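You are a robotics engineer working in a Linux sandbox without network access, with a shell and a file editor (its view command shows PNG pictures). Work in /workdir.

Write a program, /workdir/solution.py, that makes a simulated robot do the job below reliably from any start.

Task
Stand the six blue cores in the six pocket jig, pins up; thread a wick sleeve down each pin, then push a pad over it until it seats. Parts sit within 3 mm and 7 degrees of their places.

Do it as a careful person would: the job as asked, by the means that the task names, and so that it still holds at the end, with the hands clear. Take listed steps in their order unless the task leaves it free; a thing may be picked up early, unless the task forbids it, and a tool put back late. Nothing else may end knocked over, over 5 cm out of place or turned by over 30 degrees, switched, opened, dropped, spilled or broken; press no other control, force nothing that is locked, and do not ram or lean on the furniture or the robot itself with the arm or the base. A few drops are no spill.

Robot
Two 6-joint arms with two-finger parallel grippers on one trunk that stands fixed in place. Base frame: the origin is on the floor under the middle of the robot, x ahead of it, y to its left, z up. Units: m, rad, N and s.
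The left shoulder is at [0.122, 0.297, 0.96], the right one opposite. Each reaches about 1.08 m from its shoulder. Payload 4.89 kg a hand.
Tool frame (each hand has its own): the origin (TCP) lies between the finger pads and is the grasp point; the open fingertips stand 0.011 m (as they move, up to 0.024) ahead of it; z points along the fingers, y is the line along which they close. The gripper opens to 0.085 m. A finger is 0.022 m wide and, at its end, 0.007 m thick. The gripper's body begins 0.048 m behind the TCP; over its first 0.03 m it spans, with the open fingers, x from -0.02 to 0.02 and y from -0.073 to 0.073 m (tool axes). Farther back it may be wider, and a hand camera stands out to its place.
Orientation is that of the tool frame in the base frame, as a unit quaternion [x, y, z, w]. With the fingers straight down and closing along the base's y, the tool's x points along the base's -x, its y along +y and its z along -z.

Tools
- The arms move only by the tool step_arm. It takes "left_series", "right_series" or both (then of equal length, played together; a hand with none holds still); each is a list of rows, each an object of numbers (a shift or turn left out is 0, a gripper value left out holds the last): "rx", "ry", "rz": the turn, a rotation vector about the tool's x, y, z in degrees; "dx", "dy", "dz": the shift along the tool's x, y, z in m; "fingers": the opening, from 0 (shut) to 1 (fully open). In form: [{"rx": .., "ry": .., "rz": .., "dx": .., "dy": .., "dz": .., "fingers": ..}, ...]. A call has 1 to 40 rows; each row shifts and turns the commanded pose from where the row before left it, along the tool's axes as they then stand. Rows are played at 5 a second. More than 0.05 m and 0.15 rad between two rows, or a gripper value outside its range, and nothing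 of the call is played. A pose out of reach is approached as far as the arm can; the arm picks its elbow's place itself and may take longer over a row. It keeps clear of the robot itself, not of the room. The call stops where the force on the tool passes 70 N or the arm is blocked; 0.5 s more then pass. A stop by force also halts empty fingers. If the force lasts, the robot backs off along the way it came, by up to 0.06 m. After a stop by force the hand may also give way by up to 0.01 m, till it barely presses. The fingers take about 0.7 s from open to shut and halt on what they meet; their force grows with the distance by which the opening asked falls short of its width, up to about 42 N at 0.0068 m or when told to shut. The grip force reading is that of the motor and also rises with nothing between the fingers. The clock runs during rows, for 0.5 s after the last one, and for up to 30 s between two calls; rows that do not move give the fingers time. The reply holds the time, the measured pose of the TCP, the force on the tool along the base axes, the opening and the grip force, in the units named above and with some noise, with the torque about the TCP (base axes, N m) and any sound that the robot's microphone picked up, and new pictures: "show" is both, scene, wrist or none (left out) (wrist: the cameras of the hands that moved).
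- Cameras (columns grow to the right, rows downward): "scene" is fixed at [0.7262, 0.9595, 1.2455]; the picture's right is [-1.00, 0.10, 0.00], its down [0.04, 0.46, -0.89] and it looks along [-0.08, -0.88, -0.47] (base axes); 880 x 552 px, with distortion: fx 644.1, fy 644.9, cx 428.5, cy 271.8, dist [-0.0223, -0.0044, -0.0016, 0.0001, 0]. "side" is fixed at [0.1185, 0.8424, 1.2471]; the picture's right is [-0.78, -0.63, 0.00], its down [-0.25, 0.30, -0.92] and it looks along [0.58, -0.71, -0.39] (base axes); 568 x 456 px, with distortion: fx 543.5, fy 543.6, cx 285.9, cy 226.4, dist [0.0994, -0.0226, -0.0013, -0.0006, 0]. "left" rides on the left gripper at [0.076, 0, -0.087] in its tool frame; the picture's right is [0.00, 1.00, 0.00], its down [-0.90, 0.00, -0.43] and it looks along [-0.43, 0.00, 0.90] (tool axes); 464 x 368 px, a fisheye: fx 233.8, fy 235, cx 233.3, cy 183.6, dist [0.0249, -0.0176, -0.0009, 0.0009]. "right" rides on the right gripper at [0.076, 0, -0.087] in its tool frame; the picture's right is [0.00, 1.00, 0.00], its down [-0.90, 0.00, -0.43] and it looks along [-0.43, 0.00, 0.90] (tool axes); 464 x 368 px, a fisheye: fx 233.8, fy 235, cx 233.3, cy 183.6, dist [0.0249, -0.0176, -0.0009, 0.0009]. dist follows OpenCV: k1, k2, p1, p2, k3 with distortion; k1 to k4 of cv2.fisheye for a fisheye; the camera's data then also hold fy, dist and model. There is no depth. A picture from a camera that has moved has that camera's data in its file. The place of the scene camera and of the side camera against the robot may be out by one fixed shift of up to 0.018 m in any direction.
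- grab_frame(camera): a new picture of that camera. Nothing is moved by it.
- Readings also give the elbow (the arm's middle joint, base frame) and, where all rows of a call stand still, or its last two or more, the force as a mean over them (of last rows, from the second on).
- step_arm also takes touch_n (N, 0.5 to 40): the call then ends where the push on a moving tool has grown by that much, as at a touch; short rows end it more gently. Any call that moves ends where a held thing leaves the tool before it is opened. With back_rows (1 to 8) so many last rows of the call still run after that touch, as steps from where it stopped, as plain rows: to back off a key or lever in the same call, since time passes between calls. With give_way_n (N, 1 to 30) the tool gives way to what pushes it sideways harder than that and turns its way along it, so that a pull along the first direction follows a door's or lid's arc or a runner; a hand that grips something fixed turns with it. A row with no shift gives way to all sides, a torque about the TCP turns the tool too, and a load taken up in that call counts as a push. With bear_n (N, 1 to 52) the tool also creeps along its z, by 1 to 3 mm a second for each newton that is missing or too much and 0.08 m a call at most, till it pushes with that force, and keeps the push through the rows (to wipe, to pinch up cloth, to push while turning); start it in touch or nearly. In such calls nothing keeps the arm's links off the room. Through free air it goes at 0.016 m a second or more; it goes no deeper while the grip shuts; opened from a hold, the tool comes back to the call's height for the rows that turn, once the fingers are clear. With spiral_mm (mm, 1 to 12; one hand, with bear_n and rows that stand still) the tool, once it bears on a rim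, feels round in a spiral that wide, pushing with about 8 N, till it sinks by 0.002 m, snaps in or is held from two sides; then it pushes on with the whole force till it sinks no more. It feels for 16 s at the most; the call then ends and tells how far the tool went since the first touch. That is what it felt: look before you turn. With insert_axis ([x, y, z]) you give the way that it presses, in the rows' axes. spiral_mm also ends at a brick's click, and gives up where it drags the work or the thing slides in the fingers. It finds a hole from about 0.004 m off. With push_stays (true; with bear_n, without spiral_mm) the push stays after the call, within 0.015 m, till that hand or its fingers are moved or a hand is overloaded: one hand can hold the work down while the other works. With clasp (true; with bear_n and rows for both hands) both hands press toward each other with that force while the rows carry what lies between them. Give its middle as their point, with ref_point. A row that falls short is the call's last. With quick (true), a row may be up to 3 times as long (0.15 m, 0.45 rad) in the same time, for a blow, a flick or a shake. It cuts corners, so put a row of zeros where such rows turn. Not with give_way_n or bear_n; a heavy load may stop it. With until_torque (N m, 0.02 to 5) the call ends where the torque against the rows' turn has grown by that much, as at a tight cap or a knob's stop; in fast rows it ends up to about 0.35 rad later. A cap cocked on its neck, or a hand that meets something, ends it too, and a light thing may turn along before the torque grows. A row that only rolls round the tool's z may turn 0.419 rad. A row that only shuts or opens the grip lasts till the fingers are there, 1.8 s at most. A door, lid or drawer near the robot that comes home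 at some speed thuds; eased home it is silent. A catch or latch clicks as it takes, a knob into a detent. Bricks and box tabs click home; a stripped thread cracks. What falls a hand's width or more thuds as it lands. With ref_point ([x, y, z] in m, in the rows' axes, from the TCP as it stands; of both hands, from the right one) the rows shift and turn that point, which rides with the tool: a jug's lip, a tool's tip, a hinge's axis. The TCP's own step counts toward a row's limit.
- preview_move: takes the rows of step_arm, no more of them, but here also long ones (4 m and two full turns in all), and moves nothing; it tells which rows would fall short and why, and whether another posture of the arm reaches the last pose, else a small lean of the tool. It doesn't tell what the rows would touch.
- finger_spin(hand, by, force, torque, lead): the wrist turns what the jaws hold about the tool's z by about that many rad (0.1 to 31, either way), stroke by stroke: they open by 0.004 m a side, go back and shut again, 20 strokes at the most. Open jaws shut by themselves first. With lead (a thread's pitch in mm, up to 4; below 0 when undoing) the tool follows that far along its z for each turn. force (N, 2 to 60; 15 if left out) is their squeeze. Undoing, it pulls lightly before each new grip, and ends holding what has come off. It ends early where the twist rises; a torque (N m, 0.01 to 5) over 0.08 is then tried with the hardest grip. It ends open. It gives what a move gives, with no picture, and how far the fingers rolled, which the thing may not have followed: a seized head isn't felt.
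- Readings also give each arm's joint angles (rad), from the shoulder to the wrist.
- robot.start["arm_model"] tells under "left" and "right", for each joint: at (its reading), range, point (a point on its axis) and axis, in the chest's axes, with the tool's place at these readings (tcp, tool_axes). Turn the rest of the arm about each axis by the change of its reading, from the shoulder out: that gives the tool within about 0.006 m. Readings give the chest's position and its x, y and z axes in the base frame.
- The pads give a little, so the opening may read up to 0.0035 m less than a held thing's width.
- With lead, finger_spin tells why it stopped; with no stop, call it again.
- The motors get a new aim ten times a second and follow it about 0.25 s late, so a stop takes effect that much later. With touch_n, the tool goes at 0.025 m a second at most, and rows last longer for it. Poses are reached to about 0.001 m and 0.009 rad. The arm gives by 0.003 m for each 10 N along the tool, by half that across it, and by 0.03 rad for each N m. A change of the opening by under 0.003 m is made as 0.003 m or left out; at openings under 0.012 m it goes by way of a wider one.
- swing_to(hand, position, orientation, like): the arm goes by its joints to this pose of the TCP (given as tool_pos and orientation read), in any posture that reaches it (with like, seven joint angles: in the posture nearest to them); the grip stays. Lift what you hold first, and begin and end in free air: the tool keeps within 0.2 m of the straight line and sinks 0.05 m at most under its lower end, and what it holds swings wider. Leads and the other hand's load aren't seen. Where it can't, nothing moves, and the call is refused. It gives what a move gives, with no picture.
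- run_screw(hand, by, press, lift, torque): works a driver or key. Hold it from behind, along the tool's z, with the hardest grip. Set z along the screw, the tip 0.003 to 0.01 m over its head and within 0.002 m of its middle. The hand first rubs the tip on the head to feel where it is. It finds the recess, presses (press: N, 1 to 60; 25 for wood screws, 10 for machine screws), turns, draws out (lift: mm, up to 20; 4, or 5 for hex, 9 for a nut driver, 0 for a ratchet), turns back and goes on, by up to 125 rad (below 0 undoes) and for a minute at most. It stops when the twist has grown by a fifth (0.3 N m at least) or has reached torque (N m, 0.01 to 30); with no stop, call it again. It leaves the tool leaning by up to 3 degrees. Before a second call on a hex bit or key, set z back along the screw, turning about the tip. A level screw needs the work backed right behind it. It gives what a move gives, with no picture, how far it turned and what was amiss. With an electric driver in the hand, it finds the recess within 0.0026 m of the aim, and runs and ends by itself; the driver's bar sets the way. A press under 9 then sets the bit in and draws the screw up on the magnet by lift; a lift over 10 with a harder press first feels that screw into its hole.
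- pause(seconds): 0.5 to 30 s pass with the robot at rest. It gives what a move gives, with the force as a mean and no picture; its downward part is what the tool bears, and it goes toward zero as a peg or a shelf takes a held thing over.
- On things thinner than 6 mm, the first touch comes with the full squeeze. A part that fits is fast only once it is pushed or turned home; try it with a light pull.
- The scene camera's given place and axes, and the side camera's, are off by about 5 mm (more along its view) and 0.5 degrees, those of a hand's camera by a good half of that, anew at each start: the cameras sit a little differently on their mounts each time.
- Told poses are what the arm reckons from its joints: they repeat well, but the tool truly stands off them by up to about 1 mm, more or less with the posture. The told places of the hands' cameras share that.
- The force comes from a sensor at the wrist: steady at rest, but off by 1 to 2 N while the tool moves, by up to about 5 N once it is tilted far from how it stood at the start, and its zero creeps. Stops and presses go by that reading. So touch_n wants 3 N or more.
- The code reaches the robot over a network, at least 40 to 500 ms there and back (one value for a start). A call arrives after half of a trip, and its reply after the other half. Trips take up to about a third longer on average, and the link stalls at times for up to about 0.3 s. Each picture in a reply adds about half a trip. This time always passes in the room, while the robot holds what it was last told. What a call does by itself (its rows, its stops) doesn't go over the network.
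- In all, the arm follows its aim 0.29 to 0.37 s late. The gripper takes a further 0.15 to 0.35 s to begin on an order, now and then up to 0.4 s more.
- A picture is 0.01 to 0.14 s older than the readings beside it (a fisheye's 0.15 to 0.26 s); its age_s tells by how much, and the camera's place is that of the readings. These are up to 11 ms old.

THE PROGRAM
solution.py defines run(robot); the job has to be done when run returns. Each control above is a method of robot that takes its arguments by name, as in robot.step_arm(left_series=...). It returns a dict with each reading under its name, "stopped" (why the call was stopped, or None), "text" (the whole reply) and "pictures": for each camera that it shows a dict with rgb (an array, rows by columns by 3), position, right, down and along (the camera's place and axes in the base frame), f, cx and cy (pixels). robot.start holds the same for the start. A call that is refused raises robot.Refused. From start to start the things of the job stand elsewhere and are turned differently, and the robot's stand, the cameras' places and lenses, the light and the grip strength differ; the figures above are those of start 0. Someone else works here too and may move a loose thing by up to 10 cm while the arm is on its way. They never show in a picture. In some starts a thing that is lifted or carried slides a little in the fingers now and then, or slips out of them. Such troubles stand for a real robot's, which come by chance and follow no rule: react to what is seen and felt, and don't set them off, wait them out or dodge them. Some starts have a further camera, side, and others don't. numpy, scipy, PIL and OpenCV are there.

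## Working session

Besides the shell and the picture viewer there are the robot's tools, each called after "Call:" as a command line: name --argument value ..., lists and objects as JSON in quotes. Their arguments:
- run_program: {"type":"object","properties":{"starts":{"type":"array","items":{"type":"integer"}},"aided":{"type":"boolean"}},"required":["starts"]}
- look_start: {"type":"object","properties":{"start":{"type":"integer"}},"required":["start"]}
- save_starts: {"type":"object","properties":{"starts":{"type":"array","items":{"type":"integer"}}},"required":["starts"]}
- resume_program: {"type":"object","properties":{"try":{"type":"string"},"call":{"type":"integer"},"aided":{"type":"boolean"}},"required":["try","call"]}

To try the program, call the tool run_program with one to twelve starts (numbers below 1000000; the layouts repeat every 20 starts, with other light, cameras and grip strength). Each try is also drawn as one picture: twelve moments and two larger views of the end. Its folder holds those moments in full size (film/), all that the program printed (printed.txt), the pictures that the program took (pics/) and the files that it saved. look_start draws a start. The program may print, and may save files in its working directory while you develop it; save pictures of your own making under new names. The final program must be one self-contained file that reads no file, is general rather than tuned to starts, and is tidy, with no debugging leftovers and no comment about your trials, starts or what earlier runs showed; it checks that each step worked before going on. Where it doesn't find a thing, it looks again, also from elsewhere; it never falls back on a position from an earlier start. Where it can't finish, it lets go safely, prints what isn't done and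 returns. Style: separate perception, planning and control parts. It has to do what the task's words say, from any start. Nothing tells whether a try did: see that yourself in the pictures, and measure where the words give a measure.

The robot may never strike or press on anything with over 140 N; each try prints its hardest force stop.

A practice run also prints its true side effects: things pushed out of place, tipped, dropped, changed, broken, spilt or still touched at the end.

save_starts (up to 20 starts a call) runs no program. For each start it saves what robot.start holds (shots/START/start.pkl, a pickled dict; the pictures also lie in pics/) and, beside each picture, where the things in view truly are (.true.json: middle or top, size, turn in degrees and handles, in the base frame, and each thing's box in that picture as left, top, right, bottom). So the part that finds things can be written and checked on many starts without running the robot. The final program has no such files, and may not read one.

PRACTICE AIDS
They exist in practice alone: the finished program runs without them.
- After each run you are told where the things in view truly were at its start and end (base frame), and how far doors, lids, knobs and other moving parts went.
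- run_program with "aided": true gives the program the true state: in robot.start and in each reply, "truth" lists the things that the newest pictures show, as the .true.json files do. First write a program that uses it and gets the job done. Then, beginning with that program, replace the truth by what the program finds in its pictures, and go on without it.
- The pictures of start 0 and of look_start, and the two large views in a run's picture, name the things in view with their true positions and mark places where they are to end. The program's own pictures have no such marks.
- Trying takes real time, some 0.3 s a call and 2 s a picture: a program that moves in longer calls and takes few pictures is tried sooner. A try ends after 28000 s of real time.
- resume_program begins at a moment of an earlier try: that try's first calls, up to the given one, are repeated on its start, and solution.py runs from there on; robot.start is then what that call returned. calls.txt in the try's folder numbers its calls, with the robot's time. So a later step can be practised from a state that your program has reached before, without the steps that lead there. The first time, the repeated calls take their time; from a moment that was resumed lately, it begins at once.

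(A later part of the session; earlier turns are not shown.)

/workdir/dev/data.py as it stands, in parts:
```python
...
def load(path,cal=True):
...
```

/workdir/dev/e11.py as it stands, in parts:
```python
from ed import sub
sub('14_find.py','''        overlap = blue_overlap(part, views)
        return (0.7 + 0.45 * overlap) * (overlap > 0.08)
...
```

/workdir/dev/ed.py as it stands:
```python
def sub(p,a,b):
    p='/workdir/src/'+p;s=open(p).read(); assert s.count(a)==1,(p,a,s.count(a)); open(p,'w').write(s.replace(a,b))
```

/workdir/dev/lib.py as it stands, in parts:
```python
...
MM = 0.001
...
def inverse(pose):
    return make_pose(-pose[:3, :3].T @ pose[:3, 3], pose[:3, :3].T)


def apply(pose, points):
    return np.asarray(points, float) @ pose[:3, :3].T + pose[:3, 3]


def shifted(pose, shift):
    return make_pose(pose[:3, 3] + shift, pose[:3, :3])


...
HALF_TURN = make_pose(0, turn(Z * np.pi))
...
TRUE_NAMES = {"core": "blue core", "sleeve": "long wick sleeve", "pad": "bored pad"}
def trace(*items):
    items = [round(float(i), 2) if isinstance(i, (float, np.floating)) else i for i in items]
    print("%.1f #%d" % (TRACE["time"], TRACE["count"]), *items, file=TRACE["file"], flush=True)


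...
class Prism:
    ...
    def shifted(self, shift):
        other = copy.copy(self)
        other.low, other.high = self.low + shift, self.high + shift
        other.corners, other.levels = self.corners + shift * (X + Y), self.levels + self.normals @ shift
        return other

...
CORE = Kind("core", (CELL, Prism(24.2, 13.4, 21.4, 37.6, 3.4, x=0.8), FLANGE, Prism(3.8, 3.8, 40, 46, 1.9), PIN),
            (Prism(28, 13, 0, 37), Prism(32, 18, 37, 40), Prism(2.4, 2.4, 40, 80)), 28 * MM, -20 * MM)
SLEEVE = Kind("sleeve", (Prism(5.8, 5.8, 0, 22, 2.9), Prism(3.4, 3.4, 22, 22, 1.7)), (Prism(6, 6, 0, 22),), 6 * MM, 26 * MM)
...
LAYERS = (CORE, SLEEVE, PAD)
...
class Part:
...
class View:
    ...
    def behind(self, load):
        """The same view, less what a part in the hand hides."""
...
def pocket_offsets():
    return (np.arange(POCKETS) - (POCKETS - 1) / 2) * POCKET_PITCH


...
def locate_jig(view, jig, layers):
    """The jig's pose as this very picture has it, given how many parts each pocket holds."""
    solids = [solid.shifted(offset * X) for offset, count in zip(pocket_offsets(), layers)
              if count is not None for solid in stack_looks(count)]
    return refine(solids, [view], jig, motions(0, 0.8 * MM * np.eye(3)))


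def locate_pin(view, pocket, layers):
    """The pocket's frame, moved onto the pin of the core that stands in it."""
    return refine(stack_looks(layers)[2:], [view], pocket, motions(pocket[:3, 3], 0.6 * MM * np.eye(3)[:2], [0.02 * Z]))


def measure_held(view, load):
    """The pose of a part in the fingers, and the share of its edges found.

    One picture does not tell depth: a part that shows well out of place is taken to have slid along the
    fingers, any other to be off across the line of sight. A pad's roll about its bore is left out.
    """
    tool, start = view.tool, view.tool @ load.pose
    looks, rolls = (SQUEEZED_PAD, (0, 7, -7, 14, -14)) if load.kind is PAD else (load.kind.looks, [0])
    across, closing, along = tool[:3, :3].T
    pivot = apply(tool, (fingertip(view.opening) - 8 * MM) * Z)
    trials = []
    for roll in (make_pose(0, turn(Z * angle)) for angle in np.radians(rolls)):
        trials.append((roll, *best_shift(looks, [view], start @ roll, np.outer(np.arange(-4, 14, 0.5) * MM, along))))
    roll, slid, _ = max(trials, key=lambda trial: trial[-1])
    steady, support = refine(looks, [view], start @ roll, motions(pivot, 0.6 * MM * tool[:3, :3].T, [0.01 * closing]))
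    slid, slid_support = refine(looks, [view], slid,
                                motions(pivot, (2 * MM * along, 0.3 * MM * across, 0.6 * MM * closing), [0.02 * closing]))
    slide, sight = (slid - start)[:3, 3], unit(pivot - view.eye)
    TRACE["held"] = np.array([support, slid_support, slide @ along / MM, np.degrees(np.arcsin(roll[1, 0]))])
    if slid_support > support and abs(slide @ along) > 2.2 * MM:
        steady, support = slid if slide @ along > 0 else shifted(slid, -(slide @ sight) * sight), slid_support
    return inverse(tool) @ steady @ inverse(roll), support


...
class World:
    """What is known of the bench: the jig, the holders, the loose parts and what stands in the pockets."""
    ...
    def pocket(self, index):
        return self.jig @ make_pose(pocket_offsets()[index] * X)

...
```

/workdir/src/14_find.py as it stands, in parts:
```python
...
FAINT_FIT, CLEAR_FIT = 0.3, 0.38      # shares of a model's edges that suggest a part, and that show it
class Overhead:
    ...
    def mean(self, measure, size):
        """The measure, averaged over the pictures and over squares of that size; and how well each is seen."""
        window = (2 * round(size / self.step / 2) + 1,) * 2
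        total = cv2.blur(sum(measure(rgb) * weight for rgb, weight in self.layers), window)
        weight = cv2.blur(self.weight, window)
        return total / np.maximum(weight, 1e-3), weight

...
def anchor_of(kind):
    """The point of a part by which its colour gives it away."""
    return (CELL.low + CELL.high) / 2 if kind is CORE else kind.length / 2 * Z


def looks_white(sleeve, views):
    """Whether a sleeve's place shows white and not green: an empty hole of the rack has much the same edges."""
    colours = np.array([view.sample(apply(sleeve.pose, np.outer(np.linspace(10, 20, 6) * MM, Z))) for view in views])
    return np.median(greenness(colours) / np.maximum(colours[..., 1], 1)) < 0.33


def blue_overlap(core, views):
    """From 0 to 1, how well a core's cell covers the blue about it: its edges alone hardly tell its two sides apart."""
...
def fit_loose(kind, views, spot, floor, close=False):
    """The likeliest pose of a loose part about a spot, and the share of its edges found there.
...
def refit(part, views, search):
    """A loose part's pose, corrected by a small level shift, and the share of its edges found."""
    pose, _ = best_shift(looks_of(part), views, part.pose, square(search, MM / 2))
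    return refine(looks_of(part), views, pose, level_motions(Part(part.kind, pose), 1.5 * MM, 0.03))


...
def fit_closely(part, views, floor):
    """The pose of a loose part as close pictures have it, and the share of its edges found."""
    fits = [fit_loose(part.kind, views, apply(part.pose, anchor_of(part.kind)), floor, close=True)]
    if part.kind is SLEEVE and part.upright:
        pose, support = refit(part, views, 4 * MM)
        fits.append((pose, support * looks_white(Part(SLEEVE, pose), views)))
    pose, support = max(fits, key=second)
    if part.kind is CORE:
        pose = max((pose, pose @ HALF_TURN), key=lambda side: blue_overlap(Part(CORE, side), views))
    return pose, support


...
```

Call:
run_program --starts '[300,306,308,312,301,307,309,310,314,316]' --aided true

```text
start 300: the program ran to its end; ended at 1371 s after 392 calls; force stops 0; side effects: none; picture: runs/023_start300/film.png
truly, at the start (base frame, m): blue core middle [0.725, 0.467, 0.773], turned 110.0 degrees; long wick sleeve middle [0.71, 0.253, 0.776], turned -83.0 degrees; blue core middle [0.741, 0.413, 0.773], turned 106.0 degrees; long wick sleeve middle [0.714, 0.219, 0.776], turned -83.0 degrees; blue core middle [0.756, 0.359, 0.773], turned 100.0 degrees; long wick sleeve middle [0.718, 0.186, 0.776], turned -83.0 degrees; blue core middle [0.816, 0.493, 0.773], turned -75.0 degrees; long wick sleeve middle [0.721, 0.152, 0.776], turned -83.0 degrees; blue core middle [0.832, 0.439, 0.773], turned -80.0 degrees; blue core middle [0.847, 0.385, 0.773], turned -72.0 degrees; bored pad middle [0.751, 0.014, 0.769], turned -89.0 degrees; bored pad middle [0.681, -0.107, 0.769], turned -91.0 degrees; bored pad middle [0.76, -0.051, 0.769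], turned 137.0 degrees; bored pad middle [0.801, -0.196, 0.769], turned 148.0 degrees; bored pad middle [0.701, -0.039, 0.769], turned 87.0 degrees; bored pad middle [0.826, -0.036, 0.769], turned 32.0 degrees
truly, at the end (base frame, m): blue core middle [0.84, 0.231, 0.806], turned -90.0 degrees; blue core middle [0.84, 0.136, 0.806], turned -90.0 degrees; blue core middle [0.84, 0.039, 0.806], turned -90.0 degrees; blue core middle [0.84, 0.28, 0.806], turned -90.0 degrees; blue core middle [0.84, 0.183, 0.806], turned -90.0 degrees; blue core middle [0.84, 0.088, 0.806], turned -90.0 degrees; bored pad middle [0.84, 0.231, 0.822], turned 89.0 degrees; bored pad middle [0.84, 0.039, 0.822], turned 89.0 degrees; bored pad middle [0.84, 0.183, 0.822], turned -91.0 degrees; bored pad middle [0.84, 0.28, 0.822], turned 92.0 degrees; bored pad middle [0.84, 0.136, 0.822], turned -89.0 degrees; bored pad middle [0.84, 0.088, 0.822], turned 90.0 degrees
All six cores stand in the jig, each with its sleeve and pad.

start 306: the program ran to its end; ended at 1499 s after 433 calls; force stops 0; side effects: none; picture: runs/023_start306/film.png
truly, at the start (base frame, m): blue core middle [0.871, 0.412, 0.773], turned 90.0 degrees; blue core middle [0.867, 0.357, 0.773], turned 86.0 degrees; blue core middle [0.863, 0.301, 0.773], turned 79.0 degrees; blue core middle [0.966, 0.405, 0.773], turned -96.0 degrees; blue core middle [0.962, 0.35, 0.773], turned -101.0 degrees; blue core middle [0.957, 0.294, 0.773], turned -92.0 degrees; bored pad middle [0.834, 0.076, 0.769], turned -136.0 degrees; bored pad middle [0.716, 0.112, 0.769], turned -93.0 degrees; bored pad middle [0.87, -0.345, 0.769], turned -131.0 degrees; bored pad middle [0.704, -0.092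, 0.769], turned 159.0 degrees; bored pad middle [0.766, -0.11, 0.769], turned 118.0 degrees; bored pad middle [0.77, -0.366, 0.769], turned 94.0 degrees; wick holder middle [0.775, 0.06, 0.766], turned -90.0 degrees; sample stand middle [0.895, -0.204, 0.806], turned -90.0 degrees
truly, at the end (base frame, m): blue core middle [0.89, 0.18, 0.806], turned -90.0 degrees; blue core middle [0.89, 0.132, 0.806], turned -90.0 degrees; blue core middle [0.89, 0.084, 0.806], turned -90.0 degrees; blue core middle [0.89, 0.036, 0.806], turned -91.0 degrees; blue core middle [0.89, -0.012, 0.806], turned -90.0 degrees; blue core middle [0.89, -0.06, 0.806], turned -90.0 degrees; bored pad middle [0.89, -0.06, 0.822], turned -90.0 degrees; bored pad middle [0.89, -0.012, 0.822], turned 91.0 degrees; bored pad middle [0.89, 0.084, 0.822], turned 90.0 degrees; bored pad middle [0.89, 0.132, 0.822], turned -91.0 degrees; bored pad middle [0.89, 0.18, 0.822], turned -91.0 degrees; bored pad middle [0.89, 0.036, 0.822], turned -89.0 degrees; top drawer tower drawer middle [0.2, 0.787, 0.729], slid to 0.0 (shut 0.0, open 0.304)
truly, parts that move: middle second parts cabinet drawer slides from 0 (shut) to 125 (open) mm: 0 at the start, 0 to 0 on the way, 0 at the end; bottom second parts cabinet drawer slides from 0 (shut) to 125 (open) mm: 0 at the start, 0 to 0 on the way, 0 at the end; middle left parts cabinet drawer slides from 0 (shut) to 125 (open) mm: 0 at the start, 0 to 0 on the way, 0 at the end; bottom left parts cabinet drawer slides from 0 (shut) to 125 (open) mm: 0 at the start, 0 to 0 on the way, 0 at the end; belt start key slides from 0 (shut) to 5 (open) mm: -0 at the start, -0 to -0 on the way, -0 at the end; top left parts cabinet drawer slides from 0 (shut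) to 125 (open) mm: 0 at the start, 0 to 0 on the way, 0 at the end; middle right parts cabinet drawer slides from 0 (shut) to 125 (open) mm: 0 at the start, 0 to 0 on the way, 0 at the end; top right parts cabinet drawer slides from 0 (shut) to 125 (open) mm: 0 at the start, 0 to 0 on the way, 0 at the end
All six cores stand in the jig, each with its sleeve and pad.

start 308: the program ran to its end; ended at 1689 s after 486 calls; force stops 0; side effects: none; picture: runs/023_start308/film.png
truly, at the start (base frame, m): blue core middle [0.663, 0.424, 0.773], turned 94.0 degrees; long wick sleeve middle [0.603, 0.11, 0.776], turned -93.0 degrees; blue core middle [0.663, 0.368, 0.773], turned 90.0 degrees; long wick sleeve middle [0.601, 0.076, 0.776], turned -93.0 degrees; blue core middle [0.662, 0.312, 0.773], turned 83.0 degrees; long wick sleeve middle [0.599, 0.042, 0.776], turned -93.0 degrees; blue core middle [0.758, 0.423, 0.773], turned -92.0 degrees; long wick sleeve middle [0.597, 0.008, 0.776], turned -93.0 degrees; blue core middle [0.757, 0.367, 0.773], turned -97.0 degrees; long wick sleeve middle [0.595, -0.026, 0.776], turned -93.0 degrees; blue core middle [0.757, 0.311, 0.773], turned -88.0 degrees; long wick sleeve middle [0.593, -0.06, 0.776], turned -93.0 degrees; bored pad middle [0.615, -0.164, 0.769], turned -167.0 degrees; bored pad middle [0.613, -0.293, 0.769], turned -6.0 degrees; bored pad middle [0.533, 0.092, 0.769], turned 163.0 degrees; bored pad middle [0.726, -0.119, 0.769], turned 16.0 degrees
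truly, at the end (base frame, m): blue core middle [0.69, 0.132, 0.806], turned -90.0 degrees; long wick sleeve middle [0.69, -0.012, 0.823], turned -97.0 degrees; blue core middle [0.69, 0.036, 0.806], turned -90.0 degrees; long wick sleeve middle [0.69, -0.06, 0.823], turned -99.0 degrees; blue core middle [0.69, -0.06, 0.806], turned -90.0 degrees; long wick sleeve middle [0.69, 0.036, 0.823], turned -120.0 degrees; blue core middle [0.69, 0.18, 0.806], turned -90.0 degrees; long wick sleeve middle [0.691, 0.18, 0.823], turned -96.0 degrees; blue core middle [0.69, 0.084, 0.806], turned -90.0 degrees; long wick sleeve middle [0.69, 0.132, 0.823], turned -82.0 degrees; blue core middle [0.69, -0.012, 0.806], turned -90.0 degrees; long wick sleeve middle [0.69, 0.084, 0.823], turned -99.0 degrees; bored pad middle [0.69, 0.18, 0.822], turned 90.0 degrees; bored pad middle [0.69, -0.012, 0.822], turned 91.0 degrees; bored pad middle [0.69, -0.06, 0.822], turned 90.0 degrees; bored pad middle [0.69, 0.084, 0.822], turned 92.0 degrees
Setback: the sleeve is missing from pocket 6.
Setback: the sleeve is missing from pocket 3.
Setback: a pad has slipped out of the right hand.
All six cores stand in the jig, each with its sleeve and pad.

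start 312: the program ran to its end; ended at 1359 s after 394 calls; force stops 0; side effects: none; picture: runs/023_start312/film.png
truly, at the start (base frame, m): blue core middle [0.627, 0.436, 0.773], turned 100.0 degrees; long wick sleeve middle [0.61, 0.235, 0.776], turned -83.0 degrees; blue core middle [0.633, 0.38, 0.773], turned 96.0 degrees; long wick sleeve middle [0.614, 0.201, 0.776], turned -83.0 degrees; blue core middle [0.638, 0.324, 0.773], turned 89.0 degrees; long wick sleeve middle [0.619, 0.167, 0.776], turned -83.0 degrees; blue core middle [0.721, 0.445, 0.773], turned -86.0 degrees; long wick sleeve middle [0.623, 0.134, 0.776], turned -83.0 degrees; blue core middle [0.727, 0.389, 0.773], turned -91.0 degrees; blue core middle [0.732, 0.334, 0.773], turned -82.0 degrees; bored pad middle [0.659, -0.182, 0.769], turned 3.0 degrees; bored pad middle [0.577, 0.008, 0.769], turned -123.0 degrees; bored pad middle [0.623, -0.063, 0.769], turned 70.0 degrees; bored pad middle [0.812, 0.118, 0.769], turned -121.0 degrees; bored pad middle [0.683, -0.32, 0.769], turned -97.0 degrees; bored pad middle [0.662, -0.238, 0.769], turned 72.0 degrees
truly, at the end (base frame, m): blue core middle [0.74, 0.23, 0.806], turned -90.0 degrees; long wick sleeve middle [0.74, 0.134, 0.823], turned -78.0 degrees; blue core middle [0.74, 0.134, 0.806], turned -90.0 degrees; long wick sleeve middle [0.74, 0.086, 0.823], turned -65.0 degrees; blue core middle [0.74, 0.038, 0.806], turned -90.0 degrees; long wick sleeve middle [0.74, 0.038, 0.823], turned -83.0 degrees; blue core middle [0.74, 0.182, 0.806], turned -90.0 degrees; long wick sleeve middle [0.74, -0.01, 0.823], turned -66.0 degrees; blue core middle [0.74, 0.086, 0.806], turned -90.0 degrees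; long wick sleeve middle [0.74, 0.23, 0.823], turned -74.0 degrees; blue core middle [0.74, -0.01, 0.806], turned -90.0 degrees; long wick sleeve middle [0.74, 0.182, 0.823], turned -81.0 degrees; bored pad middle [0.74, 0.086, 0.822], turned -92.0 degrees; bored pad middle [0.74, 0.182, 0.822], turned -89.0 degrees; bored pad middle [0.74, 0.134, 0.822], turned -90.0 degrees; bored pad middle [0.74, 0.23, 0.822], turned -90.0 degrees
Setback: a sleeve has slipped out of the left hand.
All six cores stand in the jig, each with its sleeve and pad.

start 301: the program ran to its end; ended at 1392 s after 391 calls; force stops 0; side effects: none; picture: runs/023_start301/film.png
truly, at the start (base frame, m): blue core middle [0.764, 0.386, 0.773], turned 111.0 degrees; long wick sleeve middle [0.684, 0.128, 0.776], turned -90.0 degrees; blue core middle [0.78, 0.333, 0.773], turned 107.0 degrees; long wick sleeve middle [0.684, 0.094, 0.776], turned -90.0 degrees; blue core middle [0.796, 0.279, 0.773], turned 100.0 degrees; long wick sleeve middle [0.684, 0.06, 0.776], turned -90.0 degrees; blue core middle [0.855, 0.413, 0.773], turned -75.0 degrees; blue core middle [0.871, 0.36, 0.773], turned -80.0 degrees; blue core middle [0.887, 0.306, 0.773], turned -71.0 degrees; bored pad middle [0.714, -0.144, 0.769], turned 16.0 degrees; bored pad middle [0.778, -0.292, 0.769], turned 38.0 degrees; bored pad middle [0.705, -0.396, 0.769], turned 12.0 degrees; bored pad middle [0.807, -0.134, 0.769], turned 33.0 degrees; bored pad middle [0.627, -0.228, 0.769], turned -150.0 degrees; bored pad middle [0.626, -0.024, 0.769], turned 51.0 degrees; sample stand middle [0.795, -0.204, 0.806], turned -90.0 degrees
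truly, at the end (base frame, m): blue core middle [0.79, 0.132, 0.806], turned -90.0 degrees; long wick sleeve middle [0.79, 0.035, 0.823], turned -94.0 degrees; blue core middle [0.79, 0.036, 0.806], turned -90.0 degrees; long wick sleeve middle [0.79, -0.012, 0.823], turned -96.0 degrees; blue core middle [0.79, -0.06, 0.806], turned -89.0 degrees; long wick sleeve middle [0.79, -0.06, 0.823], turned -93.0 degrees; blue core middle [0.79, 0.18, 0.806], turned -90.0 degrees; long wick sleeve middle [0.79, 0.179, 0.823], turned -88.0 degrees; blue core middle [0.79, 0.084, 0.806], turned -90.0 degrees; long wick sleeve middle [0.79, 0.083, 0.823], turned -89.0 degrees; blue core middle [0.79, -0.012, 0.806], turned -90.0 degrees; bored pad middle [0.79, 0.132, 0.822], turned -91.0 degrees; bored pad middle [0.79, -0.012, 0.822], turned 89.0 degrees; bored pad middle [0.79, -0.06, 0.822], turned 90.0 degrees; bored pad middle [0.79, 0.084, 0.822], turned -89.0 degrees; bored pad middle [0.79, 0.036, 0.822], turned -90.0 degrees
truly, parts that move: middle second parts cabinet drawer slides from 0 (shut) to 125 (open) mm: 0 at the start, 0 to 0 on the way, 0 at the end; bottom second parts cabinet drawer slides from 0 (shut) to 125 (open) mm: 0 at the start, 0 to 0 on the way, 0 at the end; middle left parts cabinet drawer slides from 0 (shut) to 125 (open) mm: 0 at the start, 0 to 0 on the way, 0 at the end; bottom left parts cabinet drawer slides from 0 (shut) to 125 (open) mm: 0 at the start, 0 to 0 on the way, 0 at the end
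All six cores stand in the jig, each with its sleeve and pad.

start 307: the program ran to its end; ended at 1372 s after 397 calls; force stops 0; side effects: none; picture: runs/023_start307/film.png
truly, at the start (base frame, m): blue core middle [0.743, 0.377, 0.773], turned 112.0 degrees; long wick sleeve middle [0.725, 0.145, 0.776], turned -90.0 degrees; blue core middle [0.76, 0.323, 0.773], turned 108.0 degrees; long wick sleeve middle [0.725, 0.111, 0.776], turned -90.0 degrees; blue core middle [0.777, 0.27, 0.773], turned 101.0 degrees; long wick sleeve middle [0.725, 0.077, 0.776], turned -90.0 degrees; blue core middle [0.834, 0.405, 0.773], turned -74.0 degrees; long wick sleeve middle [0.725, 0.043, 0.776], turned -90.0 degrees; blue core middle [0.85, 0.351, 0.773], turned -79.0 degrees; long wick sleeve middle [0.725, 0.009, 0.776], turned -90.0 degrees; blue core middle [0.867, 0.298, 0.773], turned -71.0 degrees; long wick sleeve middle [0.725, -0.025, 0.776], turned -90.0 degrees; bored pad middle [0.794, 0.031, 0.772], turned 80.0 degrees; bored pad middle [0.776, -0.188, 0.769], turned -3.0 degrees; bored pad middle [0.805, -0.361, 0.769], turned -66.0 degrees; bored pad middle [0.667, 0.034, 0.769], turned 68.0 degrees
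truly, at the end (base frame, m): blue core middle [0.84, 0.131, 0.806], turned -90.0 degrees; long wick sleeve middle [0.84, 0.035, 0.823], turned -88.0 degrees; blue core middle [0.84, 0.035, 0.806], turned -90.0 degrees; long wick sleeve middle [0.84, -0.013, 0.823], turned -93.0 degrees; blue core middle [0.84, -0.06, 0.806], turned -90.0 degrees; blue core middle [0.84, 0.179, 0.806], turned -90.0 degrees; blue core middle [0.84, 0.083, 0.806], turned -90.0 degrees; blue core middle [0.84, -0.012, 0.806], turned -90.0 degrees; bored pad middle [0.84, 0.179, 0.822], turned -88.0 degrees; bored pad middle [0.84, 0.083, 0.822], turned -90.0 degrees; bored pad middle [0.84, -0.012, 0.822], turned 90.0 degrees; bored pad middle [0.84, -0.06, 0.822], turned -91.0 degrees; bored pad middle [0.84, 0.131, 0.822], turned -92.0 degrees; bored pad middle [0.84, 0.035, 0.822], turned 89.0 degrees
Setback: a pad seems to have moved.
Setback: a pad is not where it was seen.
All six cores stand in the jig, each with its sleeve and pad.

start 309: the program ran to its end; ended at 1567 s after 421 calls; force stops 0; side effects: none; picture: runs/023_start309/film.png
truly, at the start (base frame, m): blue core middle [0.813, 0.47, 0.773], turned 103.0 degrees; long wick sleeve middle [0.776, 0.253, 0.776], turned -108.0 degrees; blue core middle [0.822, 0.415, 0.773], turned 99.0 degrees; long wick sleeve middle [0.765, 0.221, 0.776], turned -108.0 degrees; blue core middle [0.83, 0.36, 0.773], turned 92.0 degrees; long wick sleeve middle [0.755, 0.188, 0.776], turned -108.0 degrees; blue core middle [0.907, 0.485, 0.773], turned -83.0 degrees; long wick sleeve middle [0.745, 0.156, 0.776], turned -108.0 degrees; blue core middle [0.915, 0.429, 0.773], turned -88.0 degrees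; long wick sleeve middle [0.735, 0.123, 0.776], turned -108.0 degrees; blue core middle [0.924, 0.374, 0.773], turned -79.0 degrees; long wick sleeve middle [0.724, 0.091, 0.776], turned -108.0 degrees; bored pad middle [0.705, -0.115, 0.769], turned 50.0 degrees; bored pad middle [0.805, -0.14, 0.769], turned -100.0 degrees; bored pad middle [0.769, 0.005, 0.769], turned 83.0 degrees; bored pad middle [0.984, 0.146, 0.769], turned 118.0 degrees
truly, at the end (base frame, m): blue core middle [0.89, 0.134, 0.806], turned -90.0 degrees; blue core middle [0.89, 0.085, 0.806], turned -90.0 degrees; blue core middle [0.89, -0.01, 0.806], turned -90.0 degrees; blue core middle [0.89, 0.23, 0.806], turned -90.0 degrees; blue core middle [0.89, 0.181, 0.806], turned -90.0 degrees; blue core middle [0.89, 0.038, 0.806], turned -90.0 degrees; bored pad middle [0.89, 0.085, 0.822], turned 89.0 degrees; bored pad middle [0.89, 0.134, 0.822], turned 88.0 degrees; bored pad middle [0.89, 0.181, 0.822], turned -91.0 degrees; bored pad middle [0.89, -0.01, 0.822], turned 91.0 degrees; bored pad middle [0.89, 0.23, 0.822], turned -90.0 degrees; bored pad middle [0.89, 0.038, 0.822], turned 87.0 degrees
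Setback: a pad is not where it was seen.
All six cores stand in the jig, each with its sleeve and pad.

start 310: the program ran to its end; ended at 1285 s after 373 calls; force stops 0; side effects: none; picture: runs/023_start310/film.png
truly, at the start (base frame, m): blue core middle [0.775, 0.4, 0.773], turned 103.0 degrees; long wick sleeve middle [0.675, 0.145, 0.776], turned -90.0 degrees; blue core middle [0.783, 0.345, 0.773], turned 99.0 degrees; long wick sleeve middle [0.675, 0.111, 0.776], turned -90.0 degrees; blue core middle [0.792, 0.29, 0.773], turned 93.0 degrees; long wick sleeve middle [0.675, 0.077, 0.776], turned -90.0 degrees; blue core middle [0.868, 0.415, 0.773], turned -82.0 degrees; long wick sleeve middle [0.675, 0.043, 0.776], turned -90.0 degrees; blue core middle [0.877, 0.36, 0.773], turned -87.0 degrees; long wick sleeve middle [0.675, 0.009, 0.776], turned -90.0 degrees; blue core middle [0.886, 0.304, 0.773], turned -79.0 degrees; long wick sleeve middle [0.675, -0.025, 0.776], turned -90.0 degrees; bored pad middle [0.674, -0.16, 0.769], turned 97.0 degrees; bored pad middle [0.731, 0.064, 0.769], turned -25.0 degrees; bored pad middle [0.678, -0.297, 0.769], turned -89.0 degrees; bored pad middle [0.617, 0.012, 0.769], turned 22.0 degrees
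truly, at the end (base frame, m): blue core middle [0.79, 0.131, 0.806], turned -90.0 degrees; long wick sleeve middle [0.79, 0.036, 0.823], turned -104.0 degrees; blue core middle [0.79, 0.036, 0.806], turned -90.0 degrees; blue core middle [0.79, -0.06, 0.806], turned -90.0 degrees; blue core middle [0.79, 0.18, 0.806], turned -90.0 degrees; blue core middle [0.79, 0.084, 0.806], turned -90.0 degrees; long wick sleeve middle [0.79, 0.084, 0.823], turned -88.0 degrees; blue core middle [0.79, -0.013, 0.806], turned -90.0 degrees; long wick sleeve middle [0.79, 0.132, 0.823], turned -88.0 degrees; bored pad middle [0.79, 0.084, 0.822], turned -90.0 degrees; bored pad middle [0.79, -0.06, 0.822], turned 92.0 degrees; bored pad middle [0.79, 0.036, 0.822], turned 90.0 degrees; bored pad middle [0.79, 0.18, 0.822], turned -88.0 degrees; bored pad middle [0.79, -0.013, 0.822], turned -90.0 degrees; bored pad middle [0.79, 0.131, 0.822], turned -92.0 degrees
All six cores stand in the jig, each with its sleeve and pad.

start 314: the program ran to its end; ended at 1491 s after 429 calls; force stops 0; side effects: none; picture: runs/023_start314/film.png
truly, at the start (base frame, m): blue core middle [0.639, 0.535, 0.773], turned 97.0 degrees; long wick sleeve middle [0.639, 0.322, 0.776], turned -113.0 degrees; blue core middle [0.641, 0.479, 0.773], turned 93.0 degrees; blue core middle [0.644, 0.423, 0.773], turned 87.0 degrees; long wick sleeve middle [0.613, 0.259, 0.776], turned -113.0 degrees; blue core middle [0.733, 0.54, 0.773], turned -88.0 degrees; blue core middle [0.736, 0.484, 0.773], turned -93.0 degrees; blue core middle [0.739, 0.428, 0.773], turned -85.0 degrees; bored pad middle [0.758, -0.271, 0.769], turned 164.0 degrees; bored pad middle [0.683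, -0.137, 0.769], turned -178.0 degrees; bored pad middle [0.579, -0.157, 0.769], turned -99.0 degrees; bored pad middle [0.63, 0.099, 0.769], turned 123.0 degrees; bored pad middle [0.64, 0.007, 0.769], turned -82.0 degrees; bored pad middle [0.697, 0.096, 0.771], turned 174.0 degrees; shallow core tray middle [0.689, 0.481, 0.767], turned -87.0 degrees; sample stand middle [0.745, -0.104, 0.806], turned -90.0 degrees
truly, at the end (base frame, m): blue core middle [0.74, 0.231, 0.806], turned -90.0 degrees; blue core middle [0.74, 0.184, 0.806], turned -90.0 degrees; blue core middle [0.74, 0.088, 0.806], turned -90.0 degrees; blue core middle [0.74, 0.28, 0.806], turned -90.0 degrees; blue core middle [0.74, 0.136, 0.806], turned -90.0 degrees; long wick sleeve middle [0.74, 0.088, 0.823], turned -111.0 degrees; blue core middle [0.74, 0.04, 0.806], turned -90.0 degrees; bored pad middle [0.74, 0.088, 0.822], turned 90.0 degrees; bored pad middle [0.74, 0.231, 0.822], turned -90.0 degrees; bored pad middle [0.74, 0.184, 0.822], turned -90.0 degrees; bored pad middle [0.74, 0.136, 0.822], turned -90.0 degrees; bored pad middle [0.74, 0.28, 0.822], turned 89.0 degrees; bored pad middle [0.74, 0.04, 0.822], turned 89.0 degrees; shallow core tray middle [0.689, 0.481, 0.767], turned -87.0 degrees
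truly, parts that move: middle left parts cabinet drawer slides from 0 (shut) to 125 (open) mm: 0 at the start, 0 to 0 on the way, 0 at the end; belt stop key slides from 0 (shut) to 5 (open) mm: -0 at the start, -0 to -0 on the way, -0 at the end; counter zero key slides from 0 (shut) to 5 (open) mm: -0 at the start, -0 to -0 on the way, -0 at the end
All six cores stand in the jig, each with its sleeve and pad.

start 316: the program ran to its end; ended at 1531 s after 391 calls; force stops 0; side effects: none; picture: runs/023_start316/film.png
truly, at the start (base frame, m): blue core middle [0.798, 0.486, 0.773], turned 107.0 degrees; long wick sleeve middle [0.737, 0.18, 0.776], turned -92.0 degrees; blue core middle [0.811, 0.431, 0.773], turned 103.0 degrees; long wick sleeve middle [0.736, 0.146, 0.776], turned -92.0 degrees; blue core middle [0.823, 0.377, 0.773], turned 97.0 degrees; long wick sleeve middle [0.734, 0.112, 0.776], turned -92.0 degrees; blue core middle [0.89, 0.507, 0.773], turned -78.0 degrees; long wick sleeve middle [0.733, 0.078, 0.776], turned -92.0 degrees; blue core middle [0.903, 0.453, 0.773], turned -83.0 degrees; long wick sleeve middle [0.732, 0.044, 0.776], turned -92.0 degrees; blue core middle [0.915, 0.398, 0.773], turned -75.0 degrees; long wick sleeve middle [0.73, 0.01, 0.776], turned -92.0 degrees; bored pad middle [0.781, -0.121, 0.769], turned -106.0 degrees; bored pad middle [0.663, -0.136, 0.769], turned 89.0 degrees; bored pad middle [0.743, -0.05, 0.769], turned 154.0 degrees; bored pad middle [0.66, 0.035, 0.769], turned 104.0 degrees
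truly, at the end (base frame, m): blue core middle [0.84, 0.232, 0.806], turned -90.0 degrees; long wick sleeve middle [0.84, 0.04, 0.823], turned -93.0 degrees; blue core middle [0.84, 0.136, 0.806], turned -90.0 degrees; long wick sleeve middle [0.84, 0.28, 0.823], turned -105.0 degrees; blue core middle [0.84, 0.04, 0.806], turned -90.0 degrees; long wick sleeve middle [0.84, 0.232, 0.823], turned -92.0 degrees; blue core middle [0.84, 0.28, 0.806], turned -90.0 degrees; blue core middle [0.84, 0.184, 0.806], turned -90.0 degrees; blue core middle [0.84, 0.088, 0.806], turned -90.0 degrees; bored pad middle [0.84, 0.184, 0.822], turned 89.0 degrees; bored pad middle [0.84, 0.088, 0.822], turned -90.0 degrees; bored pad middle [0.84, 0.232, 0.822], turned -90.0 degrees; bored pad middle [0.84, 0.136, 0.822], turned 90.0 degrees; bored pad middle [0.84, 0.28, 0.822], turned -93.0 degrees; bored pad middle [0.84, 0.04, 0.822], turned 90.0 degrees
All six cores stand in the jig, each with its sleeve and pad.
```

```bash
cd /workdir; cp -r src old/src_024; grep -v "stock\|spot\|racked\|holder" runs/023_start308/trace.txt | grep -B11 -A4 "is missing" | cut -c1-170; python3 - <<'E'
import glob,re,numpy as np
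L=[];I=[];H=[];C=[];ins=[]
for f in sorted(glob.glob('/workdir/runs/023_*/trace.txt')):
    cur=None
    for l in open(f):
        if ' transfer ' in l:
            w=l.split();cur=(w[3],w[5],float(re.search(r'\[(.*?)\]',l).group(1).split()[2]))
        elif cur and cur[0]=='core':
            if ' laid ' in l and cur[1]=='None': L.append(float(l.split()[-1]))
            if ' confirm ' in l and cur[2]>30: C.append([float(l.split()[3]),*map(float,re.search(r'T:\[(.*?)\]',l).group(1).split())])
            if ' held ' in l and cur[1]!='None' and 'T:[' in l: H.append([*map(float,re.search(r'T:\[(.*?)\]',l).group(1).split()),float(re.search(r'tilt (\d+)',l).group(1)),float(re.search(r'\] ([\d.]+) T',l).group(1))])
            if ' insert ' in l: ins.append(list(map(float,re.search(r'\[(.*?)\]',l).group(1).split())))
for n,a in(('laid',L),('confirm',C),('held',H),('insert',ins)):
    print(n,len(a));print(np.percentile(a,[0,10,50,90,100],axis=0).round(2).T)
E
```

```text
741.7 #184   seated sleeve 0 0.98 [0. 0. 0.] T:[-0.1 -0.2 -0.1] yaw -95/90 tilt 0/0
741.7 #184 transfer sleeve left 5 [-17.91  91.62  23.  ] tool z [ 0.  0. -1.] x [-1.  0.  0.] 6.0 16.0 [0. 0. 0.]
746.0 #185   confirm 0.6 [-2.67  0.15 -1.41] T:[ 3.4 -0.2 -5.6] yaw -93/0 tilt 0/0
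750.1 #186   down [0.68 0.17 0.27]
755.3 #189   held [0.42 0.43 0.63 0.  ] [-0.01 -0.05  0.03] 5.8 T:[ 3.5  0.1 -4.8] yaw -93/90 tilt 1/0
755.3 #189   jig 0.54 [ 0.07 -0.5  -0.14]
755.3 #189   pin 0.61 [-0.1  -0.43 -0.14]
759.7 #190   insert [0.77 0.32 2.  ] [0.0, 0.3, 0.6] 5.8
765.1 #193   seated sleeve 5 0.08 [0. 0. 0.] T:[ 45.4  -0.2 -60.1] yaw -93/90 tilt 90/0
767.5 #194   seated sleeve 5 0.09 [0. 0. 0.] T:[ 45.4  -0.2 -60.1] yaw -93/90 tilt 90/0
771.8 #195   seated sleeve 5 0.1 [0. 0. 0.] T:[ 45.4  -0.2 -60.1] yaw -93/90 tilt 90/0
771.8 #195 SETBACK the sleeve is missing from pocket 6
830.7 #210   inspect sleeve True 3 0.44 T:[ 1.  -0.2 -0.1] yaw -93/-93 tilt 0/0 [0.3  0.3  1.76 0.03]
830.7 #210 transfer sleeve left 1 [50.22 87.82 16.  ] tool z [ 0.  0. -1.] x [-1. -0.  0.] 6.0 16.0 [0. 0. 0.]
835.2 #211   confirm 0.54 [-0.05 -0.09 -0.03] T:[ 1.1 -0.1 -0. ] yaw -93/-93 tilt 0/0
839.2 #212   down [-0.01  0.87 -0.31]
--
1043.3 #277   held [ 0.16  0.7  -1.85  0.  ] [-0.18  0.   -0.12] 5.8 T:[-2.6 -0.3  1.4] yaw 132/90 tilt 176/0
1043.3 #277   jig 0.55 [ 0.81 -1.04 -0.23]
1043.3 #277   pin 0.62 [ 0.75 -0.68 -0.23]
1046.0 #278   insert [-0.48 -0.08 30.06] [-1.0, 1.0, 0.1] 5.8
1048.4 #279   held [ 0.18  0.75 -1.87  0.  ] [-0.2   0.   -0.13] 5.8 T:[-1.6 -0.   1.1] yaw 132/90 tilt 176/0
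1048.4 #279   jig 0.57 [ 0.76 -0.48 -0.29]
1048.4 #279   pin 0.65 [ 0.61 -0.44 -0.29]
1052.7 #280   insert [0.4  0.05 0.27] [-0.5, 1.0, -1.7] 5.8
1057.3 #283   seated sleeve 2 0.18 [0. 0. 0.] T:[ 0.1 46.8 -0.1] yaw -98/90 tilt 0/0
1059.9 #284   seated sleeve 2 0.13 [0. 0. 0.] T:[ 0.1 46.8 -0.1] yaw -98/90 tilt 0/0
1064.1 #285   seated sleeve 2 0.11 [0. 0. 0.] T:[ 0.1 46.8 -0.1] yaw -98/90 tilt 0/0
1064.1 #285 SETBACK the sleeve is missing from pocket 3
1124.3 #300   inspect sleeve True 3 0.59 T:[0.1 0.1 0.1] yaw 86/86 tilt 89/90 [ 0.59  0.59  1.76 -0.22]
1124.3 #300 transfer sleeve left 2 [-27.19  30.01   8.88] tool z [ 0.71 -0.05 -0.71] x [ 0.71 -0.05  0.71] 6.0 16.0 [0. 0. 0.]
1131.4 #301   confirm 0.63 [1.46 1.69 0.12] T:[-1.4 -1.6 -0.1] yaw 86/86 tilt 89/90
1135.4 #302   down [0.5  0.03 0.51]
laid 63
[-0.6  -0.2   0.29  0.91  2.05]
confirm 60
[[ 0.4   0.43  0.48  0.53  0.59]
 [-1.1  -0.71 -0.05  0.5   0.9 ]
 [-0.9  -0.6   0.3   1.    1.5 ]
 [-1.6  -1.21 -0.5   0.1   0.1 ]]
held 65
[[-1.3  -0.8  -0.1   0.5   2.2 ]
 [-0.8  -0.3   0.7   1.46  2.1 ]
 [-1.   -0.66  0.1   0.7   1.  ]
 [ 0.    0.    0.    1.    3.  ]
 [27.5  27.5  27.6  27.7  28.2 ]]
insert 65
[[-0.7  -0.37  0.11  0.49  0.9 ]
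 [-1.21 -0.56 -0.21  0.19  0.53]
 [-1.13 -0.64  1.89  3.92  4.69]]
```

```bash
cd /workdir; grep -v "spot\|holder" runs/023_start308/trace.txt | awk '$1>690 && $1<742' | cut -c1-170; echo; grep -v "stock\|spot\|racked\|holder" runs/023_start308/trace.txt | awk '$1>990 && $1<1046' | cut -c1-170; python3 - <<'E'
import glob,re,numpy as np
rows=[]
for f in sorted(glob.glob('/workdir/runs/02[0-3]_*/trace.txt')):
    cur=None
    for l in open(f):
        if ' transfer ' in l:
            w=l.split();cur=(w[3],w[5],float(re.search(r'\[(.*?)\]',l).group(1).split()[2]),l)
        elif cur and cur[0]=='sleeve' and cur[1]!='None' and ' held ' in l and 'T:[' in l:
            t=np.array(list(map(float,re.search(r'T:\[(.*?)\]',l).group(1).split())))
            rows.append((f[14:26],l.split()[0],cur[2],t,re.search(r'tilt (\d+)',l).group(1),re.search(r'held +(\[.*?\])',l).group(1)))
up=[r for r in rows if r[2]>14];ly=[r for r in rows if r[2]<=14]
print(len(up),np.percentile([np.hypot(*r[3][:2]) for r in up],[50,90,99,100]))
for r in up:
    if r[2]>17 or np.hypot(*r[3][:2])>2: print('up',r)
for r in ly: print('lying',r)
E
```

```text
691.0 #165   down [-0.53 -0.35 -0.52]
696.4 #168   held [0.4  0.4  0.36 0.  ] [ 0.17 -0.41  0.17] 27.5 T:[ 0.1  0.6 -0. ] yaw -93/90 tilt 0/0
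696.4 #168   jig 0.55 [ 0.2  -0.43 -0.06]
699.5 #169   insert [-0.24  0.04  3.86] [-0.8, 1.6, -0.6] 27.5
704.3 #172   seated core 5 0.5 [ 0.25 -0.56  0.25] T:[ 0.1  0.4 -0.3] yaw -90/-89 tilt 0/0
716.2 #175   inspect sleeve False 3 0.39 T:[ 0.3  0.2 -0.1] yaw -93/-93 tilt 0/0 [ 0.29  0.29  3.71 -1.83]
716.2 #175   inspect sleeve True 3 0.43 T:[ 0.5  0.  -0.1] yaw -93/-93 tilt 0/0 [ 0.34  0.34  4.35 -2.42]
716.2 #175   inspect sleeve False 3 0.44 T:[ 0.7 -0.1 -7.1] yaw -93/0 tilt 0/0 [ 0.44  0.44  3.43 -1.55]
716.2 #175 transfer sleeve left 0 [15.97 89.39 16.  ] tool z [ 0.  0. -1.] x [-1.  0.  0.] 6.0 16.0 [0. 0. 0.]
722.0 #176   confirm 0.63 [-0.59  0.2  -0.31] T:[ 1.1 -0.2  0.3] yaw -93/-93 tilt 0/0
726.0 #177   down [-0.18 -0.16  0.97]
731.2 #180   held [ 0.37  0.51 -1.46  0.  ] [-0.28 -0.05 -0.17] 5.8 T:[1.2 0.1 0.3] yaw -94/90 tilt 1/0
731.2 #180   jig 0.55 [-0.23 -0.21 -0.12]
731.2 #180   pin 0.63 [ 0.01 -0.19 -0.12]
735.5 #181   insert [ 0.26 -0.   -0.02] [-0.8, 0.3, 0.7] 5.8
741.7 #184   seated sleeve 0 0.98 [0. 0. 0.] T:[-0.1 -0.2 -0.1] yaw -95/90 tilt 0/0
741.7 #184 transfer sleeve left 5 [-17.91  91.62  23.  ] tool z [ 0.  0. -1.] x [-1.  0.  0.] 6.0 16.0 [0. 0. 0.]

993.7 #263   held [ 0.57  0.65 -0.98  0.  ] [-0.23  0.03 -0.17] 5.8 T:[-0.3  0.1  0.7] yaw 90/-90 tilt 90/90
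997.7 #264   laid 0.05
1018.5 #270   inspect sleeve True 3 0.57 T:[0.9 0.  0.1] yaw 90/91 tilt 90/90 [0.57 0.57 3.04 0.15]
1018.5 #270 transfer sleeve left 2 [150.02 110.44   2.88] tool z [ 0.71  0.01 -0.71] x [0.71 0.01 0.71] 6.0 11.0 [0. 0. 0.]
1024.5 #271   confirm 0.79 [1.36 1.36 0.14] T:[-0.5 -1.3 -0.1] yaw 90/91 tilt 90/90
1028.5 #272   down [0.53 0.18 0.6 ]
1038.0 #275   held [ 0.2   0.77 -1.86  0.  ] [-0.21  0.   -0.14] 5.8 T:[-2.4 -0.1  1.5] yaw 132/90 tilt 176/0
1038.0 #275   jig 0.57 [ 0.76 -0.6  -0.51]
1038.0 #275   pin 0.64 [ 0.63 -0.35 -0.51]
1040.9 #276   insert [ 0.03  0.21 30.33] [-0.7, 1.3, -0.4] 5.8
1043.3 #277   held [ 0.16  0.7  -1.85  0.  ] [-0.18  0.   -0.12] 5.8 T:[-2.6 -0.3  1.4] yaw 132/90 tilt 176/0
1043.3 #277   jig 0.55 [ 0.81 -1.04 -0.23]
1043.3 #277   pin 0.62 [ 0.75 -0.68 -0.23]
258 [0.72801099 1.26128494 1.88799579 3.50142828]
up ('023_start301', '701.0', 16.0, array([1.9, 0.9, 0.1]), '1', '[ 0.37  0.64 -1.86  0.  ]')
up ('023_start306', '1005.7', 16.0, array([2. , 0.7, 0. ]), '1', '[ 0.44  0.61 -1.32  0.  ]')
up ('023_start308', '755.3', 23.0, array([ 3.5,  0.1, -4.8]), '1', '[0.42 0.43 0.63 0.  ]')
lying ('023_start308', '1038.0', 2.88, array([-2.4, -0.1,  1.5]), '176', '[ 0.2   0.77 -1.86  0.  ]')
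lying ('023_start308', '1043.3', 2.88, array([-2.6, -0.3,  1.4]), '176', '[ 0.16  0.7  -1.85  0.  ]')
lying ('023_start308', '1048.4', 2.88, array([-1.6, -0. ,  1.1]), '176', '[ 0.18  0.75 -1.87  0.  ]')
lying ('023_start308', '1146.0', 8.88, array([ 0.1, -0.2,  0. ]), '172', '[ 0.4   0.63 -1.32  0.  ]')
```

```bash
cd /workdir/dev; cp lib.py lib_old.py; cat > /tmp/e.py <<'E'
from ed import sub
sub('14_find.py','''    fits = [fit_loose(part.kind, views, apply(part.pose, anchor_of(part.kind)), floor, close=True)]
    if part.kind is SLEEVE and part.upright:
        pose, support = refit(part, views, 4 * MM)
        fits.append((pose, support * looks_white(Part(SLEEVE, pose), views)))
    pose, support = max(fits, key=second)
    if part.kind is CORE:
        pose = max((pose, pose @ HALF_TURN), key=lambda side: blue_overlap(Part(CORE, side), views))
    return pose, support
''','''    pose, support = fit_loose(part.kind, views, apply(part.pose, anchor_of(part.kind)), floor, close=True)
    if part.kind is CORE:
        pose = max((pose, pose @ HALF_TURN), key=lambda side: blue_overlap(Part(CORE, side), views))
    elif part.kind is SLEEVE and part.upright:
        # One that stands in a hole of the rack has much the same edges as if it stood on top of it.
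        to_beat = FAINT_FIT if Part(SLEEVE, pose).upright else support
        unmoved, share = refit(part, views, 4 * MM)
        if share > to_beat and looks_white(Part(SLEEVE, unmoved), views):
            return unmoved, share
    return pose, support
''')
sub('16_measure.py','''    if slid_support > support and abs(slide @ along) > 2.2 * MM:
        steady, support = slid if slide @ along > 0 else shifted(slid, -(slide @ sight) * sight), slid_support
''','''    far = abs(slide @ along) > 2.2 * MM
    if slid_support > support + (0.0 if far else 0.12):
        steady, support = slid if far and slide @ along > 0 else shifted(slid, -(slide @ sight) * sight), slid_support
''')
E
PYTHONPATH=. python3 /tmp/e.py && python3 build.py exp_job.py
cat > t_held3.py <<'E'
from data import *
import lib_old
KK={k.name:k for k in LAYERS};TN=TRUE_NAMES
rows={}
for r in sum((sorted(glob.glob('/workdir/runs/'+p)) for p in sys.argv[1:]),[]):
    d=pickle.load(open(r+'/log.pkl','rb'));V,M,J=load(r);old=int(r.split('/')[-1][:3])<22
    cnt={float(l.split()[1]):int(l.split()[0]) for l in open(r+'/moves.txt')}
    for v in V:
        w=v.tag.split()
        if w[0]!='entry' or not v.truth: continue
        st=d['states'][cnt[v.time]-1]
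        if not st['load'][v.hand]: continue
        k,P=st['load'][v.hand];i=int(w[2])
        if k=='core' and old: P=P@HALF_TURN
        W=World();W.jig=st['jig'];layers=[len(s) for s in st['stacks']];ld=Part(KK[k],P)
        vb=v.behind(ld);jig,_=locate_jig(vb,W.jig,layers);pk=jig@inverse(W.jig)@W.pocket(i)
        if layers[i]: pk,_=locate_pin(vb,pk,layers[i])
        truepk=np.array([round(W.jig[0,3],2),round(W.jig[1,3],2)+pocket_offsets()[i],0])
        mid=apply(v.tool@P,Z*KK[k].length/2)
        th=[np.array(o['centre']) for o in v.truth if o['name']==TN[k]]
        if not th: continue
        t=min(th,key=lambda c:np.linalg.norm(c-mid))
        if np.linalg.norm(t-mid)>0.015: continue
        es=[]
        for L in(lib_old,lib):
            vv=copy.copy(v);vv.__class__=L.View
            Q,s=L.measure_held(vv,L.Part(getattr(L,k.upper()),P))
            if s<=FAINT_FIT: Q=P
            es.append(((t-truepk)-(apply(v.tool@Q,Z*KK[k].length/2)-pk[:3,3]))[:2]*1000)
        rows.setdefault(k,[]).append(np.concatenate(es))
for k,a in rows.items():
    a=np.array(a);o,n=np.hypot(a[:,0],a[:,1]),np.hypot(a[:,2],a[:,3]);df=np.abs(o-n)>0.01
    print(k,len(a),'old',np.percentile(o,[50,90,99]),'new',np.percentile(n,[50,90,99]),'differ',df.sum(),o[df].mean().round(2),n[df].mean().round(2),'mean',a.mean(0))
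    print(np.column_stack([o,n])[df][np.argsort(-np.maximum(o,n)[df])][:8].T)
E
python3 t_held3.py '021_*' > /tmp/h1.txt 2>&1 & python3 t_held3.py '023_*' > /tmp/h2.txt 2>&1; wait; cat /tmp/h1.txt /tmp/h2.txt
```

```text
/workdir/dev/t_held3.py:33: RuntimeWarning: Mean of empty slice.
  print(k,len(a),'old',np.percentile(o,[50,90,99]),'new',np.percentile(n,[50,90,99]),'differ',df.sum(),o[df].mean().round(2),n[df].mean().round(2),'mean',a.mean(0))
numpy/_core/_methods.py:144: RuntimeWarning: invalid value encountered in scalar divide
  ret = ret.dtype.type(ret / rcount)
core 76 old [0.65 1.31 2.29] new [0.62 1.28 2.29] differ 1 1.91 0.55 mean [ 0.08 -0.28  0.06 -0.28]
[[1.91]
 [0.55]]
sleeve 83 old [0.8  1.45 2.11] new [0.7  1.22 1.75] differ 15 1.21 0.63 mean [ 0.7  -0.25  0.56 -0.24]
[[2.15 2.1  1.54 1.49 1.37 1.32 1.29 1.11]
 [1.23 1.1  0.55 0.98 0.37 0.6  0.54 0.34]]
pad 59 old [0.7  1.24 4.55] new [0.7  1.24 4.55] differ 0 nan nan mean [ 0.3  -0.34  0.3  -0.34]
[]
/workdir/dev/t_held3.py:33: RuntimeWarning: Mean of empty slice.
  print(k,len(a),'old',np.percentile(o,[50,90,99]),'new',np.percentile(n,[50,90,99]),'differ',df.sum(),o[df].mean().round(2),n[df].mean().round(2),'mean',a.mean(0))
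numpy/_core/_methods.py:144: RuntimeWarning: invalid value encountered in scalar divide
  ret = ret.dtype.type(ret / rcount)
core 65 old [0.78 1.37 1.81] new [0.78 1.37 1.81] differ 0 nan nan mean [-0.32  0.32 -0.32  0.32]
[]
sleeve 74 old [0.92 1.67 2.63] new [0.77 1.56 2.74] differ 23 1.22 0.85 mean [ 0.69 -0.14  0.51 -0.14]
[[2.39 2.37 1.83 1.62 1.78 1.69 1.67 1.67]
 [2.54 2.52 0.97 1.78 0.87 1.43 0.96 0.98]]
pad 45 old [0.68 1.08 1.29] new [0.68 1.08 1.29] differ 0 nan nan mean [ 0.42 -0.16  0.42 -0.16]
[]
```

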